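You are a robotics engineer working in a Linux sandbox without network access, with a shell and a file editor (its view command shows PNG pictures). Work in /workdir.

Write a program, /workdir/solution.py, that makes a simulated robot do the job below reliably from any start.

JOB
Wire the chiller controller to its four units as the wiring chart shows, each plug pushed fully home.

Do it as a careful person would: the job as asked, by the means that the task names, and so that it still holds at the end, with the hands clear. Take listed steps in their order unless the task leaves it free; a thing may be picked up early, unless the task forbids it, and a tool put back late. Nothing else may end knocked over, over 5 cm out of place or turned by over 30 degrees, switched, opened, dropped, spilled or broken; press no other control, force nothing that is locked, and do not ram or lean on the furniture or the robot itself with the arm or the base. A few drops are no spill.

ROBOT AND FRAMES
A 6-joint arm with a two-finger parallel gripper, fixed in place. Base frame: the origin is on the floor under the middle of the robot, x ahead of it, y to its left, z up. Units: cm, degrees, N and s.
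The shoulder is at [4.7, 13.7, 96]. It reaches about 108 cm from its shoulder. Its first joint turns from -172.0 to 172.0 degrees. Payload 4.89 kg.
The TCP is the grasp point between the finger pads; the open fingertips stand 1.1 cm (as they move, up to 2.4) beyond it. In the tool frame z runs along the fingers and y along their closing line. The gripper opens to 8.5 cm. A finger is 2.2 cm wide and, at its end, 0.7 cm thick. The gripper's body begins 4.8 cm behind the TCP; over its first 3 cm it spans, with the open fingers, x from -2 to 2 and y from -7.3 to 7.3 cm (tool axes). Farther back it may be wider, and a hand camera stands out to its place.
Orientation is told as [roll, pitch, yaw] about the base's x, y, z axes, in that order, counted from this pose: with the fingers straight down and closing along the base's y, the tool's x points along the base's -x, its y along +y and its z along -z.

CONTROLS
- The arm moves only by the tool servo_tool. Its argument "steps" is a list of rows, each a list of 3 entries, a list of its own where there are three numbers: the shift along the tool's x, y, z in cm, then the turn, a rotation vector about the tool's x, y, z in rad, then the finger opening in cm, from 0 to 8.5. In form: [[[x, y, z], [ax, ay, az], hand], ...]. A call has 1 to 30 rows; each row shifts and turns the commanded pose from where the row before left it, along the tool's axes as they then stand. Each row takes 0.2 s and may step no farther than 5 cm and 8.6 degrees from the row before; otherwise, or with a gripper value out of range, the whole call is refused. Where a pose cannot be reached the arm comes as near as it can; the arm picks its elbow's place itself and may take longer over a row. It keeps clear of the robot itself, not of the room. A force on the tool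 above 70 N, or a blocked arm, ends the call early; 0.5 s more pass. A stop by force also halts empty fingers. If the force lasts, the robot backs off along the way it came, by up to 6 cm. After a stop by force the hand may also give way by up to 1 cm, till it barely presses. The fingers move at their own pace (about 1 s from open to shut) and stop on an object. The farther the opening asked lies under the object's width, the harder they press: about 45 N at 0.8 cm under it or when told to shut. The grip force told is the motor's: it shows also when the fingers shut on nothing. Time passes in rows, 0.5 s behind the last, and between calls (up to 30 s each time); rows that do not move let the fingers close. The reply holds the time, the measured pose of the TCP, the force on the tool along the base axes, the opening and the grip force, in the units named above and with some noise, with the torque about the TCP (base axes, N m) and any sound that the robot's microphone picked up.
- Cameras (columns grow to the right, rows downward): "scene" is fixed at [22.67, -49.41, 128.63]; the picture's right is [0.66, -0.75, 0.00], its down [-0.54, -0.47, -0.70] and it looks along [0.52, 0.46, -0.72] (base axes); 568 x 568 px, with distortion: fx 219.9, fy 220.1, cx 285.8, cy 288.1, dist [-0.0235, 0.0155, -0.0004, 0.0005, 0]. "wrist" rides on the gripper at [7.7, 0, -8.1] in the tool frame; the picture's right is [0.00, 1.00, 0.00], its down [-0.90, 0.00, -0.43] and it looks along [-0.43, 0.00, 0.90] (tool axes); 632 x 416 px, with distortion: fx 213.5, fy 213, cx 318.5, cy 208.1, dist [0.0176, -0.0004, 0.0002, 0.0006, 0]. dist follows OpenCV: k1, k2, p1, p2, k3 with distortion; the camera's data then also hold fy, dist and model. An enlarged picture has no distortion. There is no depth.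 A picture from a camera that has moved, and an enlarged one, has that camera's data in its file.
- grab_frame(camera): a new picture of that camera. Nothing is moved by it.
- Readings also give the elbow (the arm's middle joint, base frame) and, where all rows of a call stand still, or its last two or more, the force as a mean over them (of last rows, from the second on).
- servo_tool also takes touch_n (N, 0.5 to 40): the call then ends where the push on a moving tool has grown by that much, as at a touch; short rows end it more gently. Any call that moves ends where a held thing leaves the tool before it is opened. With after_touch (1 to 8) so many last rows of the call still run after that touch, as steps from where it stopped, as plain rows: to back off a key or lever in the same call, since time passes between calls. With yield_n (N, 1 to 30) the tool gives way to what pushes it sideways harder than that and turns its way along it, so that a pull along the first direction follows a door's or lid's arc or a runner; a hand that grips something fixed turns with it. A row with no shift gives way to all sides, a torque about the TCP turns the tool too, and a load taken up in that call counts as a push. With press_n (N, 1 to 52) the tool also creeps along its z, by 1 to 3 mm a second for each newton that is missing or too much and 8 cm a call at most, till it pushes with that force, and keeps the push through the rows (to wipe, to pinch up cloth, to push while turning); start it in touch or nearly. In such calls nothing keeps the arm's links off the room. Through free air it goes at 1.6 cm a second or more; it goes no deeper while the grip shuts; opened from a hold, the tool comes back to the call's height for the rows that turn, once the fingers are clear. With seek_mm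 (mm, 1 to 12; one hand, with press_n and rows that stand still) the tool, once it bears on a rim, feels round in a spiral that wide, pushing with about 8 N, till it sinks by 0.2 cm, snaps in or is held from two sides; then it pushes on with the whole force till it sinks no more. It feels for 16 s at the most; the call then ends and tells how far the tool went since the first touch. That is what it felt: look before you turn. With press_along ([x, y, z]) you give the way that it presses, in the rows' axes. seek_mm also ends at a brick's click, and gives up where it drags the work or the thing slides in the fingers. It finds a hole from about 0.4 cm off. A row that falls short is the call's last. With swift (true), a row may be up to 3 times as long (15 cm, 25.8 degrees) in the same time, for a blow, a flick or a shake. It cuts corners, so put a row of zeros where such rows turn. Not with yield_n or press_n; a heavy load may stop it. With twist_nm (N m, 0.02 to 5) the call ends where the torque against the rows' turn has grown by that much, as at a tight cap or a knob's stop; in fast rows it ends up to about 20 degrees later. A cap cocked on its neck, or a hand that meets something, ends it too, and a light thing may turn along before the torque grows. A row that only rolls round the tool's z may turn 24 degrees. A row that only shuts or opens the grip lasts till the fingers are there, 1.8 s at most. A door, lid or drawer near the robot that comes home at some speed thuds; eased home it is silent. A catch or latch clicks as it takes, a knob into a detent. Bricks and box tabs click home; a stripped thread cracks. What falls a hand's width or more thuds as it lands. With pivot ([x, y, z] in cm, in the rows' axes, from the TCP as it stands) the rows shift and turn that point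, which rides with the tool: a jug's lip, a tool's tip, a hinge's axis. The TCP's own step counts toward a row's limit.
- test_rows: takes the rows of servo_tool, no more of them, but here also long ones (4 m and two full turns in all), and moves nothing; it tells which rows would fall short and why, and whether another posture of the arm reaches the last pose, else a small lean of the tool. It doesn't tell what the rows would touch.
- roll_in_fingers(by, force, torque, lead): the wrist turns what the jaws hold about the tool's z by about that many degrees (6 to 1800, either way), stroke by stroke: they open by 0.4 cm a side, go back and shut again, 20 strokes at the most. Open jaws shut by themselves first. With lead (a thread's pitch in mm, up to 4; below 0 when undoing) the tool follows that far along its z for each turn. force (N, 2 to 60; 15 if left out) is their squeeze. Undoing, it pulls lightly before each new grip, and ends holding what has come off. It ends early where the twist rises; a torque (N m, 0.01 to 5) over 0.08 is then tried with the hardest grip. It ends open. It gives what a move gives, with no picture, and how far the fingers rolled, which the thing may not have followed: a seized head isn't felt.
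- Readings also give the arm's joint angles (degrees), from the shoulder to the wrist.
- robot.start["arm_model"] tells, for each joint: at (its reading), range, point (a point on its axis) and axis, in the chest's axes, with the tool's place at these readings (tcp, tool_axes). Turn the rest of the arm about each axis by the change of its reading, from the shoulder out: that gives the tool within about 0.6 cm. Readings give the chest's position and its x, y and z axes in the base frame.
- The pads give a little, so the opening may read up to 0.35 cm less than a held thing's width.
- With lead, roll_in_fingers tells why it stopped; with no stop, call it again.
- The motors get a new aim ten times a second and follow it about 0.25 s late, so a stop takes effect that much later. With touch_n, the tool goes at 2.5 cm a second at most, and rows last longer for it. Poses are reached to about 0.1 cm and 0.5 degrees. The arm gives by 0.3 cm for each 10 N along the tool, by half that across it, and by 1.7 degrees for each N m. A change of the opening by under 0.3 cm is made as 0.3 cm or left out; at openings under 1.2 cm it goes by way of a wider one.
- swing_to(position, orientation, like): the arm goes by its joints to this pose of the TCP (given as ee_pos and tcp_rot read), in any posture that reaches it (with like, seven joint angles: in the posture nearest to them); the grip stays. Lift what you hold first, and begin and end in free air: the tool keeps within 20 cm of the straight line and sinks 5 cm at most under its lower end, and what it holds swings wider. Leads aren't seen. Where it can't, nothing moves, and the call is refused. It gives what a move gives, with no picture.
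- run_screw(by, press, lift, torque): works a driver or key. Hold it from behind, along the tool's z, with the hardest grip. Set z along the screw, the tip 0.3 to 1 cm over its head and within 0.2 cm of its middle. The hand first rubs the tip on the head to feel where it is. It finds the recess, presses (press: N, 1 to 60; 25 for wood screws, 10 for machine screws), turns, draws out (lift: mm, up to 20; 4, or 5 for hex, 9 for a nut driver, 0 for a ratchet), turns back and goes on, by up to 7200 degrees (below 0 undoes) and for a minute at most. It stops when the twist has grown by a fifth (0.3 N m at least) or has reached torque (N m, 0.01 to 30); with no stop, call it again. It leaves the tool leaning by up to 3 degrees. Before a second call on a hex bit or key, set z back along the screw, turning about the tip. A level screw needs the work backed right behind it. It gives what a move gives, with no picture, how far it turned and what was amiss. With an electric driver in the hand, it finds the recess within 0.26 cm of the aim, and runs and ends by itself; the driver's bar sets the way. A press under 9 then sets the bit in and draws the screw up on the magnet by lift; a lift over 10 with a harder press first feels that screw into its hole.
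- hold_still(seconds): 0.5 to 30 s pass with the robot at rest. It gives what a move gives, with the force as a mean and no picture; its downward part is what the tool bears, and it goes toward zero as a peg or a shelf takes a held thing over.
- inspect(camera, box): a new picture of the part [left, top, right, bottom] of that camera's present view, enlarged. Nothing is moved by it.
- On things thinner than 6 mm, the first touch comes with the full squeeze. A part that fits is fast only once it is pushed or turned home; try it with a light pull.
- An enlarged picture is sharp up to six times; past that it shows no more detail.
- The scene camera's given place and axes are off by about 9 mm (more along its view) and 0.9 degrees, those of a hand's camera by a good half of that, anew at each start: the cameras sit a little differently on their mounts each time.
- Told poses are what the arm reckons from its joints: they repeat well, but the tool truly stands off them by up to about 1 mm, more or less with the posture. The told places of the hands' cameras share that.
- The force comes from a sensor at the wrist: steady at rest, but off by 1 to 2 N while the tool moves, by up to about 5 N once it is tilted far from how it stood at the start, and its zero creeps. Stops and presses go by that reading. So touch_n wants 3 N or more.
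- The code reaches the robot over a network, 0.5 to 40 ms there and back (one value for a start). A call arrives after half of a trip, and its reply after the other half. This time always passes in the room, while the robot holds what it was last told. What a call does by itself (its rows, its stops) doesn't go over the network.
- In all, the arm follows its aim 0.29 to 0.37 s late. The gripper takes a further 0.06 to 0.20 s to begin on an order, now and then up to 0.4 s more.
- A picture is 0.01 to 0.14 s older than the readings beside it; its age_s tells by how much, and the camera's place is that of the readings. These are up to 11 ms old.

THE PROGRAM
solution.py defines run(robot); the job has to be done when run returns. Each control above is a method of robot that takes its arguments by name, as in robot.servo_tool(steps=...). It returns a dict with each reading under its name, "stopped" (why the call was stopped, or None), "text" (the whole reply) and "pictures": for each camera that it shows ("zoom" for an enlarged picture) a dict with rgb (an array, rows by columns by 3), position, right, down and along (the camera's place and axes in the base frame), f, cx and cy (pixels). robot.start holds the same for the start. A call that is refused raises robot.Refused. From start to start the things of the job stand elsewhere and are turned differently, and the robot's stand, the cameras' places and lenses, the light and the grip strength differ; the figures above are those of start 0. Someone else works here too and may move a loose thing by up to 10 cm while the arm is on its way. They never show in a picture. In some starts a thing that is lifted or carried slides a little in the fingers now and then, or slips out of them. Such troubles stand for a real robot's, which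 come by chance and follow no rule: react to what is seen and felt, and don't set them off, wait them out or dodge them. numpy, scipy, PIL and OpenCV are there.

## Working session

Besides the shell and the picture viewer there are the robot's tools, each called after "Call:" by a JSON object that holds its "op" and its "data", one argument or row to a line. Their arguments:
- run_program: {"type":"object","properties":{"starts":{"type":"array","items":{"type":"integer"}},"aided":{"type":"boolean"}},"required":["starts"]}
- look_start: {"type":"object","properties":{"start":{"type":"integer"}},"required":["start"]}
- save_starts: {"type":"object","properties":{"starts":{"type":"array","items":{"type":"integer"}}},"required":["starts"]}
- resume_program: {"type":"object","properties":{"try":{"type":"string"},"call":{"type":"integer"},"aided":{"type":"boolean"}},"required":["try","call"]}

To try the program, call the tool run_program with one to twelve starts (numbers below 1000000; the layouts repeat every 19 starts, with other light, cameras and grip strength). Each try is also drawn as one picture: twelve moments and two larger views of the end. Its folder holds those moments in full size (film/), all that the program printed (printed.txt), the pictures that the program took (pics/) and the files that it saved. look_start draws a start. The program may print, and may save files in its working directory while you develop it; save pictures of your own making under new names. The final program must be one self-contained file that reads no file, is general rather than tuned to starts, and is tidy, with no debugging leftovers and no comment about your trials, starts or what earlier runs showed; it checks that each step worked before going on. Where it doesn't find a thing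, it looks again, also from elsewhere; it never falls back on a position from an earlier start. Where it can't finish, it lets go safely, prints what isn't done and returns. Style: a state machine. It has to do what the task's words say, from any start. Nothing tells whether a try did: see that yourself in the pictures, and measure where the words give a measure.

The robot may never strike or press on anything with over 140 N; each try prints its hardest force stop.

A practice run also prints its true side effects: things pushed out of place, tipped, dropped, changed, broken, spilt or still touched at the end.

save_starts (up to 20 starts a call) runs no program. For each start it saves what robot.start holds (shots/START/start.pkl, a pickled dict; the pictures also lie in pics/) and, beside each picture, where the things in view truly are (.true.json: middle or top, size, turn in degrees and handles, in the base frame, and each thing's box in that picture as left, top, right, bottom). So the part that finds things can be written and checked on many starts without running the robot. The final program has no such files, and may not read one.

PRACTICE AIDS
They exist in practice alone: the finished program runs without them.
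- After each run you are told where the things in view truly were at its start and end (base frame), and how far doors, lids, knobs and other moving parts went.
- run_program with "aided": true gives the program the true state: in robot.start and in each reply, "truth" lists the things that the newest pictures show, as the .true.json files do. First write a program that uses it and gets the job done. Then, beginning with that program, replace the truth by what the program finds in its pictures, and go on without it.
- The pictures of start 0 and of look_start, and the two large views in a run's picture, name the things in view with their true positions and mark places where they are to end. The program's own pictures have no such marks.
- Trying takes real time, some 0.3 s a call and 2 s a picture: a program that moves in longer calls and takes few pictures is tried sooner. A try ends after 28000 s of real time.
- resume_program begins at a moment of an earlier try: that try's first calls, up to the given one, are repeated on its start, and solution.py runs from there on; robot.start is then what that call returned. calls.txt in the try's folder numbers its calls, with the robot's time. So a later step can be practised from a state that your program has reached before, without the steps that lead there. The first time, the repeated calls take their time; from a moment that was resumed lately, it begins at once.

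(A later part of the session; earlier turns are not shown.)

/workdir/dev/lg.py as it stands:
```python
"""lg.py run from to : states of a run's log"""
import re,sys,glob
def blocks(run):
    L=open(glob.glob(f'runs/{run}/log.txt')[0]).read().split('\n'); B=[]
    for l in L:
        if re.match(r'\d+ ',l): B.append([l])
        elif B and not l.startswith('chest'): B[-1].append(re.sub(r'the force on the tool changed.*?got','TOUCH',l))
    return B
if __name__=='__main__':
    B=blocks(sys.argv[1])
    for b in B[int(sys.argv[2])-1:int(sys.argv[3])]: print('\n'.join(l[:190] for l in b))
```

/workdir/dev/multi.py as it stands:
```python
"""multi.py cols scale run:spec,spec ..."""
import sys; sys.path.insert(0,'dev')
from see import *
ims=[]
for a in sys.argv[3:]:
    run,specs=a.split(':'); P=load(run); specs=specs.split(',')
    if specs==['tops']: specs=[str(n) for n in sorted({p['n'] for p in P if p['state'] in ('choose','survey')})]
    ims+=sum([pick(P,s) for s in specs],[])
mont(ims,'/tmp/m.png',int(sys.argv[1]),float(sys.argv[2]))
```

View /tmp/m1.png

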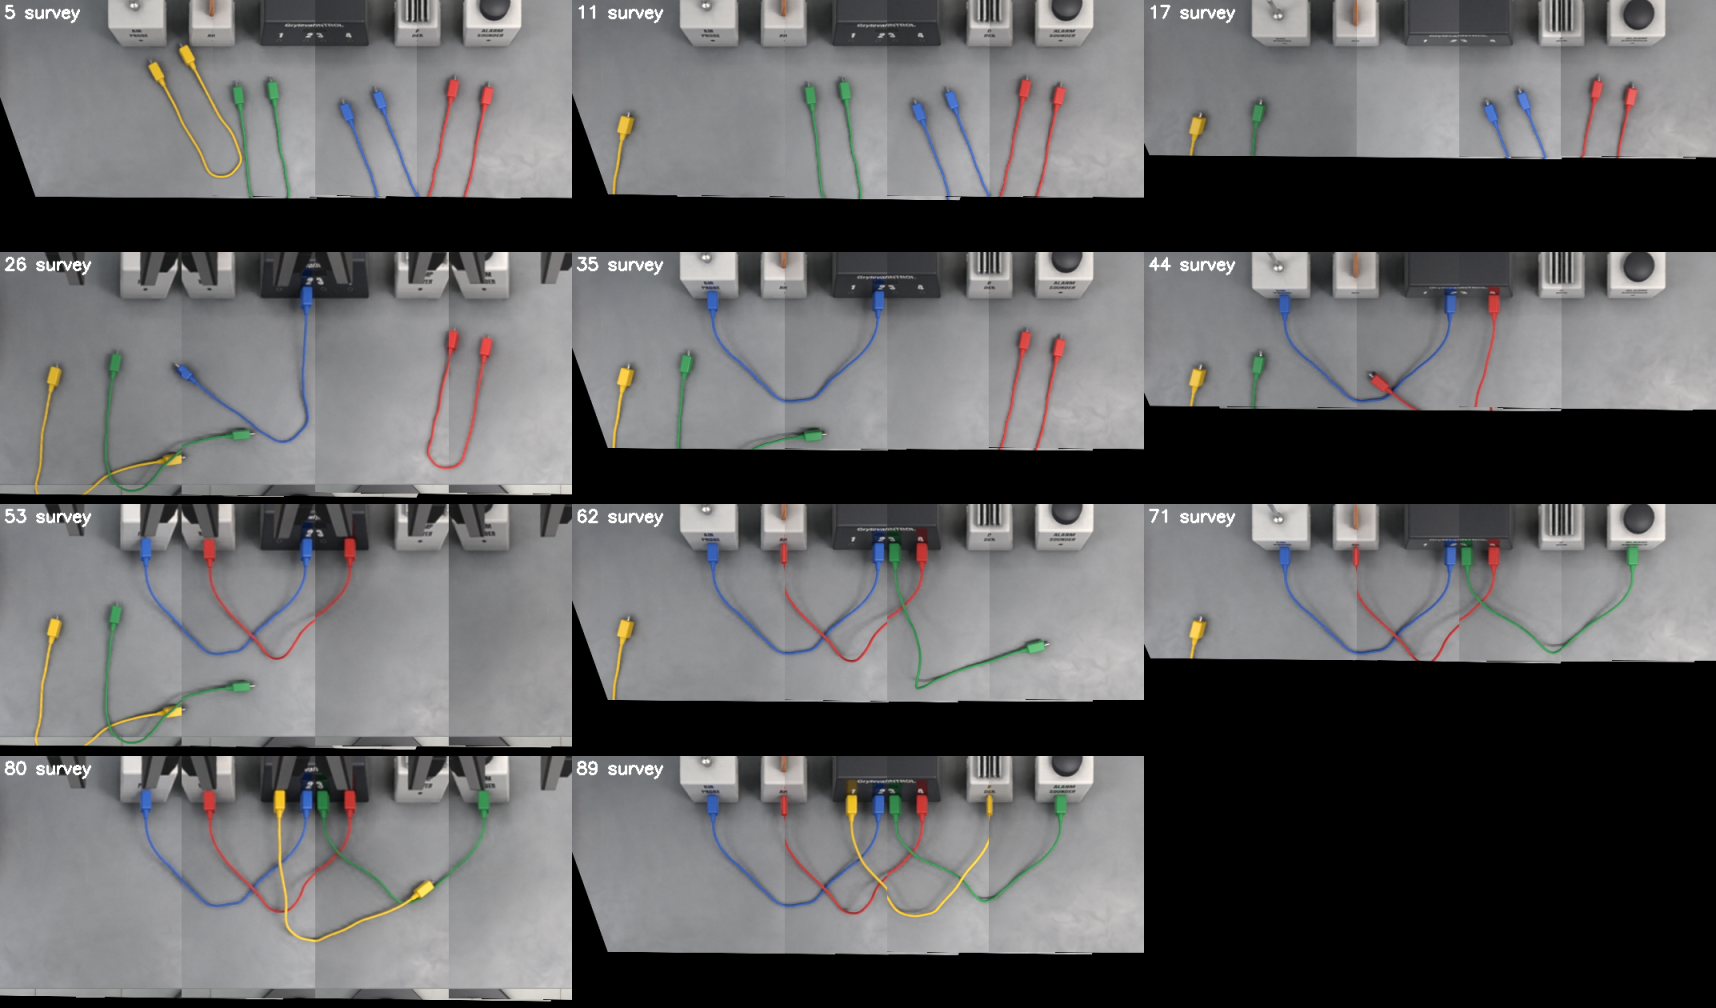

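View /tmp/m.png

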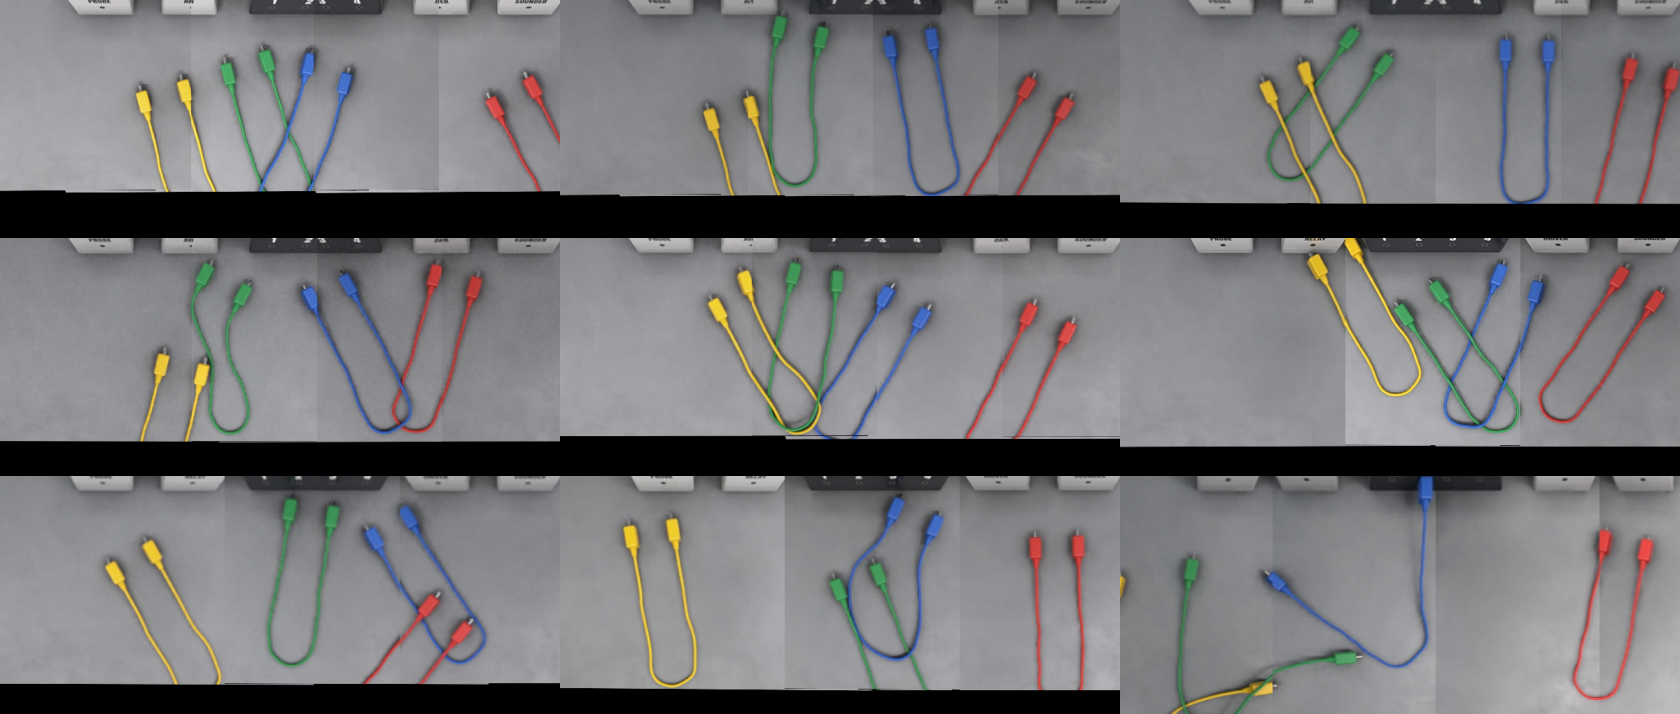

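```bash
cd /workdir && python3 dev/multi.py 2 1.0 015_start1:5,13,18,23,28,57,62,88 && cp /tmp/m.png /tmp/m1.png && python3 dev/multi.py 4 0.65 015_start1:15,20,25,59,64,90,95,100 
```

```text
(no output)
```

View /tmp/m1.png

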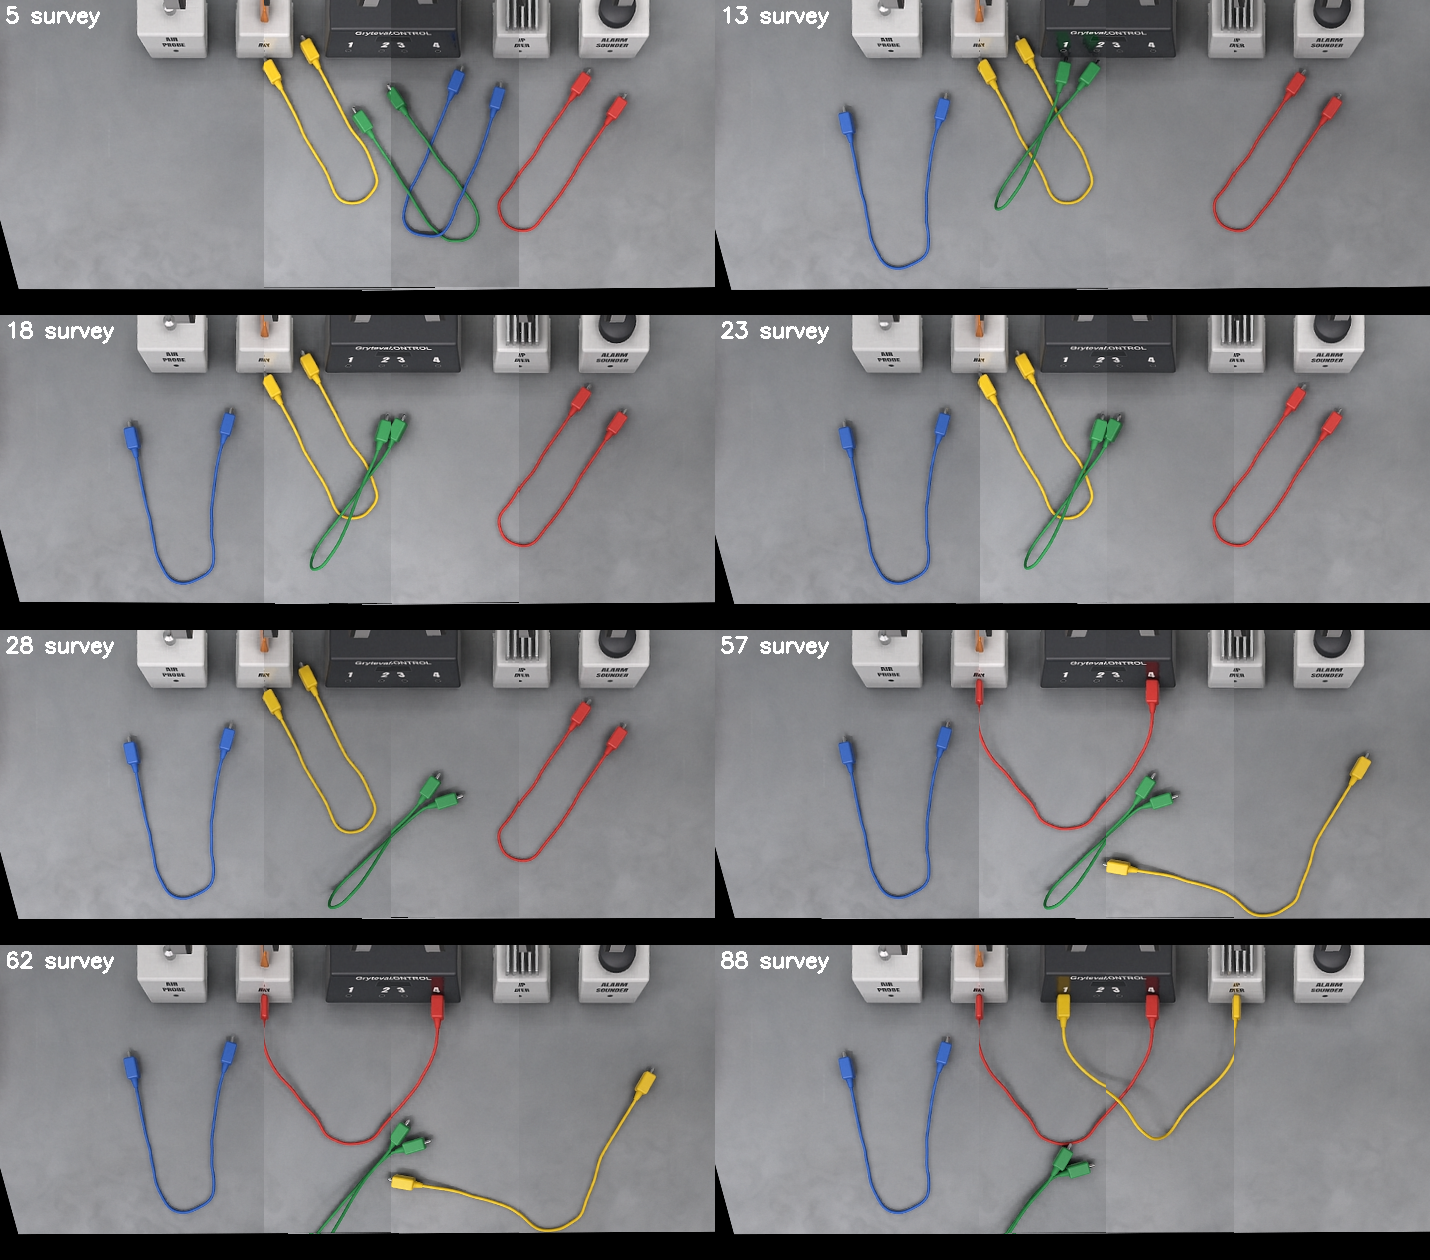

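View /tmp/m.png

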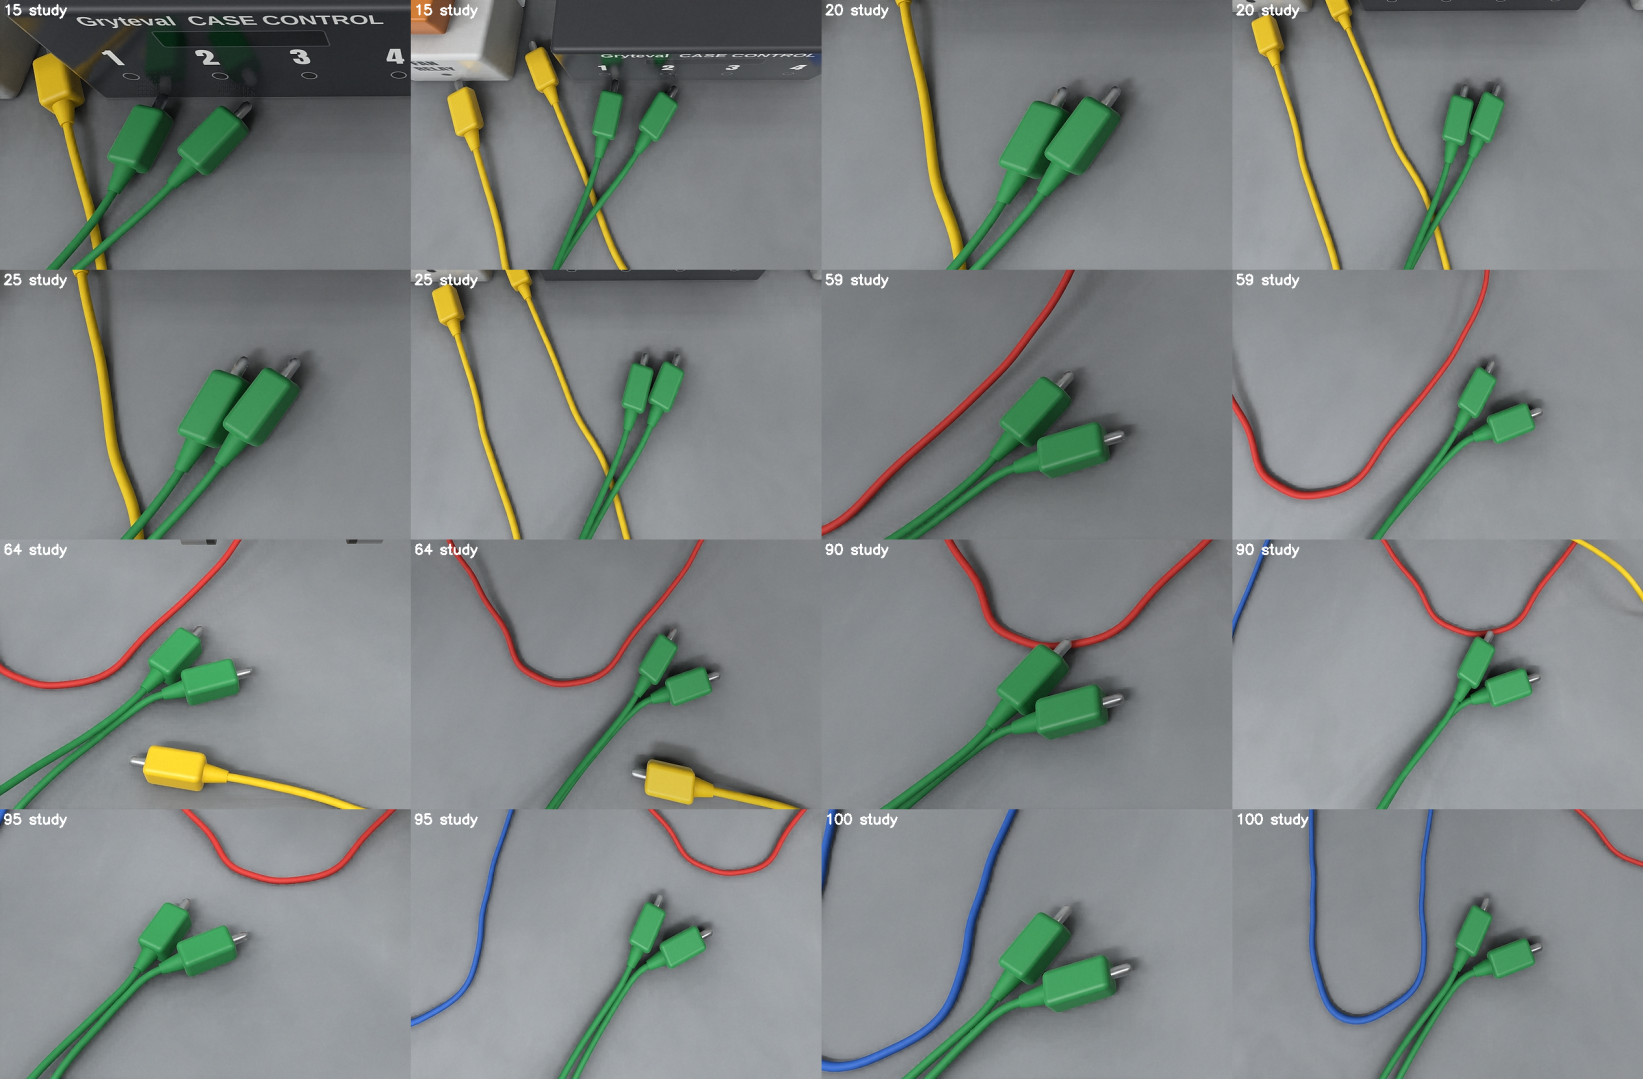

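```bash
cd /workdir && for r in 015_start1 015_start3; do echo == $r; python3 dev/lg.py $r 1 190 | grep -A4 -B4 pull_out | grep -E "pull_out|width|front|rest|!" | cut -c1-130 | head -60; done; python3 dev/multi.py 2 1.0 015_start3:5,13,18,23,65,70,91,146
```

```text
== 015_start1
   rest g(-2.5,2.7,0.91|-36,1) conf 0.97 roll -4 err [-0.09  0.08  0.09] yaw -170 tilt 90
    g(-9.6,8.5,0.85|-39,-0) {'front': 1.05, 'lean': 10, 'twist': 0, 'floor': 0.08, 'opening': 2.2}
16 pull_out call 87 t 175.8
   width 0.32 43.5 F [-0.4   0.54  0.49] off [ 0.01 -0.    0.03]
   rest g(-8.2,1.4,0.86|-18,1) conf 0.73 roll -1 err [-0.02  0.02  0.04] yaw 135 tilt 90
    g(-10.8,2.3,0.85|-18,-0) {'front': 1.05, 'lean': 10, 'twist': -20, 'floor': 0.08, 'opening': 2.9000000000000004}
26 pull_out call 125 t 241.6
   width 0.65 42.4 F [-1.09 -0.2   3.28] off [-0.02 -0.06  0.13]
   rest g(-14.0,-5.3,0.89|-34,1) conf 0.97 roll -1 err [-0.08  0.01  0.07] yaw 126 tilt 90
    g(-19.0,-1.6,0.85|-45,-0) {'front': 1.05, 'lean': 10, 'twist': 0, 'floor': 0.08, 'opening': 2.2}
60 pull_out call 248 t 579.7
   width 0.32 43.5 F [-0.11  0.61  0.51] off [0.04 0.01 0.05]
   rest g(-20.0,-3.0,0.76|-74,0) conf 0.97 roll -4 err [-0.03  0.11 -0.06] yaw -136 tilt 90
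    g(-22.0,1.7,0.85|-49,-0) {'front': 1.05, 'lean': 10, 'twist': 0, 'floor': 0.08, 'opening': 2.2}
65 pull_out call 268 t 617.9
   width 0.32 44.2 F [-0.06  0.36  0.33] off [ 0.04  0.07 -0.03]
   rest g(-21.8,6.4,1.02|-32,-2) conf 0.85 roll -1 err [-0.05  0.07  0.1 ] yaw 89 tilt 87
    g(-25.3,8.7,0.85|-41,-0) {'front': 1.05, 'lean': 10, 'twist': 0, 'floor': 0.08, 'opening': 2.2}
91 pull_out call 364 t 838.2
   width 0.32 43.6 F [-0.06  0.28  0.65] off [0.03 0.03 0.04]
   rest g(-25.0,10.3,0.85|-66,1) conf 0.99 roll -4 err [-0.02  0.09  0.03] yaw 88 tilt 90
    g(-27.6,14.7,0.85|-44,-0) {'front': 1.05, 'lean': 10, 'twist': 0, 'floor': 0.08, 'opening': 2.2}
96 pull_out call 384 t 876.2
   width 0.47 44.1 F [-0.21  0.37  0.45] off [-0.05  0.04  0.03]
   rest g(-24.3,21.5,0.86|-30,1) conf 0.99 roll -2 err [-0.1   0.08  0.04] yaw -9 tilt 90
    g(-28.0,23.5,0.85|-30,-0) {'front': 1.05, 'lean': 25, 'twist': -38, 'floor': 0.08, 'opening': 3.5300000000000002}
101 pull_out call 404 t 915.7
   width 0.29 43.7 F [1.79 0.87 5.53] off [0.12 0.08 0.21]
   rest g(-23.7,29.3,1.31|-50,-6) conf 0.88 roll 5 err [-0.05  0.1   0.1 ] yaw 136 tilt 82
    g(-26.2,32.6,0.85|-61,-0) {'front': 1.05, 'lean': 10, 'twist': 0, 'floor': 0.08, 'opening': 2.2}
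106 pull_out call 424 t 957.6
   width 0.32 44.2 F [-0.63  0.04  0.08] off [ 0.01  0.   -0.01]
   rest g(-26.6,32.9,0.79|-89,0) conf 0.96 roll -4 err [-0.02  0.09 -0.03] yaw -60 tilt 90
    g(-28.2,38.7,0.85|-55,-0) {'front': 1.05, 'lean': 10, 'twist': 0, 'floor': 0.08, 'opening': 2.2}
111 pull_out call 444 t 997.7
   width 0.32 43.5 F [-0.12  0.16  0.11] off [ 0.01 -0.01  0.07]
   rest g(-25.1,41.8,0.79|-88,0) conf 1.00 roll -3 err [-0.    0.1  -0.03] yaw -55 tilt 90
    g(-26.2,46.7,0.85|-56,-0) {'front': 1.05, 'lean': 10, 'twist': 0, 'floor': 0.08, 'opening': 2.2}
116 pull_out call 464 t 1038.8
   width 0.32 43.6 F [-0.3   0.33  0.33] off [-0.05  0.02  0.04]
   rest g(-25.6,48.1,0.76|-85,0) conf 1.00 roll -2 err [-0.04  0.12 -0.06] yaw -18 tilt 90
    g(-26.9,53.0,0.85|-55,-0) {'front': 1.05, 'lean': 10, 'twist': 0, 'floor': 0.08, 'opening': 2.2}
126 pull_out call 503 t 1111.3
   width 0.32 43.7 F [0.01 0.43 0.45] off [-0.14 -0.1   0.04]
   rest g(-26.0,48.6,0.76|-83,0) conf 0.97 roll -3 err [-0.02  0.1  -0.05] yaw -52 tilt 90
    g(-28.6,55.1,0.85|-51,-0) {'front': 1.05, 'lean': 10, 'twist': 0, 'floor': 0.08, 'opening': 2.2}
131 pull_out call 525 t 1151.3
   rest g(-26.0,48.6,0.88|-83,-0) conf 1.00 roll -2 err [-0.07  0.08  0.06] yaw -52 tilt 90
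    g(-29.9,56.7,0.85|-53,-0) {'front': 1.05, 'lean': 10, 'twist': 20, 'floor': 0.08, 'opening': 2.9000000000000004}
136 pull_out call 544 t 1181.4
   rest g(-26.0,48.6,0.85|-84,2) conf 0.68 roll -1 err [-0.07  0.05  0.03] yaw -52 tilt 90
    g(-28.6,55.1,0.85|-52,-0) {'front': 1.05, 'lean': 10, 'twist': 0, 'floor': 0.08, 'opening': 2.2}
141 pull_out call 562 t 1208.2
   rest g(-24.0,50.8,0.96|-36,-3) conf 0.99 roll -2 err [-0.06  0.04  0.05] yaw 90 tilt 87
    g(-34.6,61.7,0.85|-47,-0) {'front': 1.05, 'lean': 10, 'twist': -38, 'floor': 0.08, 'opening': 3.5300000000000002}
146 pull_out call 580 t 1236.1
   rest g(-23.9,50.9,0.59|-36,-3) conf 0.99 roll -5 err [ 0.02  0.09 -0.32] yaw 90 tilt 87
    g(-27.2,53.4,0.85|-46,-0) {'front': 1.05, 'lean': 10, 'twist': 0, 'floor': 0.08, 'opening': 2.2}
151 pull_out call 598 t 1268.0
   width 0.32 43.8 F [-0.12  0.29  0.45] off [0.   0.01 0.04]
== 015_start3
   rest g(-7.1,11.8,0.85|-100,-0) conf 0.81 roll 2 err [-0.06 -0.06  0.05] yaw -0 tilt 90
    g(-6.1,20.9,0.85|-89,-0) {'front': 1.05, 'lean': 10, 'twist': 20, 'floor': 0.08, 'opening': 2.9000000000000004}
16 pull_out call 86 t 168.9
   width 0.21 36.1 F [1.48 0.74 0.78] off [-0.01 -0.03  0.04]
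   rest g(-9.5,13.9,1.08|-26,-10) conf 0.91 roll 2 err [-0.1  -0.05  0.  ] yaw 1 tilt 81
    g(-15.1,16.5,0.85|-23,-0) {'front': 1.05, 'lean': 10, 'twist': -20, 'floor': 0.08, 'opening': 2.9000000000000004}
21 pull_out call 106 t 209.8
   width 0.32 35.4 F [ 0.83 -0.32  1.15] off [0.03 0.08 0.04]
   rest g(-15.9,12.6,0.94|-34,-3) conf 0.89 roll -0 err [-0.08 -0.07  0.05] yaw -0 tilt 87
    g(-20.2,15.5,0.85|-38,-0) {'front': 1.05, 'lean': 10, 'twist': -20, 'floor': 0.08, 'opening': 2.9000000000000004}
68 pull_out call 275 t 609.1
   width 0.37 36.0 F [1.21 0.35 1.33] off [-0.04 -0.02  0.02]
   rest g(-16.7,21.4,0.93|-68,-0) conf 0.96 roll -1 err [-0.12 -0.06  0.12] yaw -0 tilt 90
    g(-20.6,31.9,0.85|-71,-0) {'front': 1.05, 'lean': 10, 'twist': 0, 'floor': 0.08, 'opening': 2.2}
94 pull_out call 372 t 839.6
   width 0.21 35.8 F [1.41 0.7  1.22] off [-0.04 -0.    0.06]
   rest g(-17.8,30.4,0.81|-84,-0) conf 0.96 roll 2 err [-0.04 -0.08  0.01] yaw -0 tilt 90
    g(-18.8,39.6,0.85|-83,-0) {'front': 1.05, 'lean': 10, 'twist': 0, 'floor': 0.08, 'opening': 2.2}
104 pull_out call 410 t 912.0
   width 0.12 36.0 F [1.65 0.81 0.82] off [-0.01  0.08  0.1 ]
   rest g(-17.8,32.1,0.82|-86,-1) conf 0.97 roll 3 err [-0.04 -0.16  0.02] yaw 1 tilt 90
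    g(-18.5,42.2,0.85|-84,-0) {'front': 1.05, 'lean': 10, 'twist': 0, 'floor': 0.08, 'opening': 2.2}
109 pull_out call 430 t 951.2
   rest g(-17.8,32.0,0.76|-86,-2) conf 0.87 roll 1 err [-0.03 -0.05 -0.04] yaw 0 tilt 90
    g(-18.8,44.2,0.85|-82,-0) {'front': 1.05, 'lean': 10, 'twist': 0, 'floor': 0.08, 'opening': 2.2}
119 pull_out call 466 t 1011.3
   rest g(-17.7,32.0,0.82|-85,-1) conf 0.96 roll 3 err [ 0.03 -0.09  0.02] yaw 0 tilt 90
    g(-19.1,46.1,0.85|-78,-0) {'front': 1.05, 'lean': 10, 'twist': 0, 'floor': 0.08, 'opening': 2.2}
129 pull_out call 502 t 1074.1
   rest g(-17.7,31.9,0.81|-85,-1) conf 0.86 roll 1 err [-0.04 -0.07  0.01] yaw 0 tilt 90
    g(-19.7,48.0,0.85|-69,-0) {'front': 1.05, 'lean': 10, 'twist': 0, 'floor': 0.08, 'opening': 2.2}
139 pull_out call 538 t 1136.8
   rest g(-17.7,31.9,0.80|-84,-0) conf 0.96 roll 3 err [ 0.01 -0.09  0.  ] yaw -0 tilt 90
    g(-18.0,34.6,0.85|-84,-0) {'front': 1.05, 'lean': 10, 'twist': 38, 'floor': 0.08, 'opening': 3.5300000000000002}
149 pull_out call 574 t 1200.5
   width 0.69 34.6 F [ 2.21 -0.2   1.43] off [-0.07 -0.04  0.07]
   rest g(-13.4,38.7,0.88|-59,1) conf 1.00 roll 2 err [-0.   -0.09  0.07] yaw -1 tilt 90
    g(-15.7,42.3,0.85|-55,-0) {'front': 1.05, 'lean': 10, 'twist': 20, 'floor': 0.08, 'opening': 2.9000000000000004}
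154 pull_out call 594 t 1235.9
   width 0.32 35.6 F [ 1.47 -0.64  1.47] off [-0.02 -0.04  0.05]
   rest g(-20.2,43.2,1.06|3,-5) conf 0.96 roll -0 err [-0.11 -0.14  0.07] yaw 0 tilt 86
    g(-29.4,46.7,0.85|-30,-0) {'front': 1.05, 'lean': 10, 'twist': 0, 'floor': 0.08, 'opening': 2.2}
159 pull_out call 614 t 1276.0
   width 0.32 35.8 F [ 1.61 -0.85  2.23] off [ 0.03 -0.04 -0.04]
```

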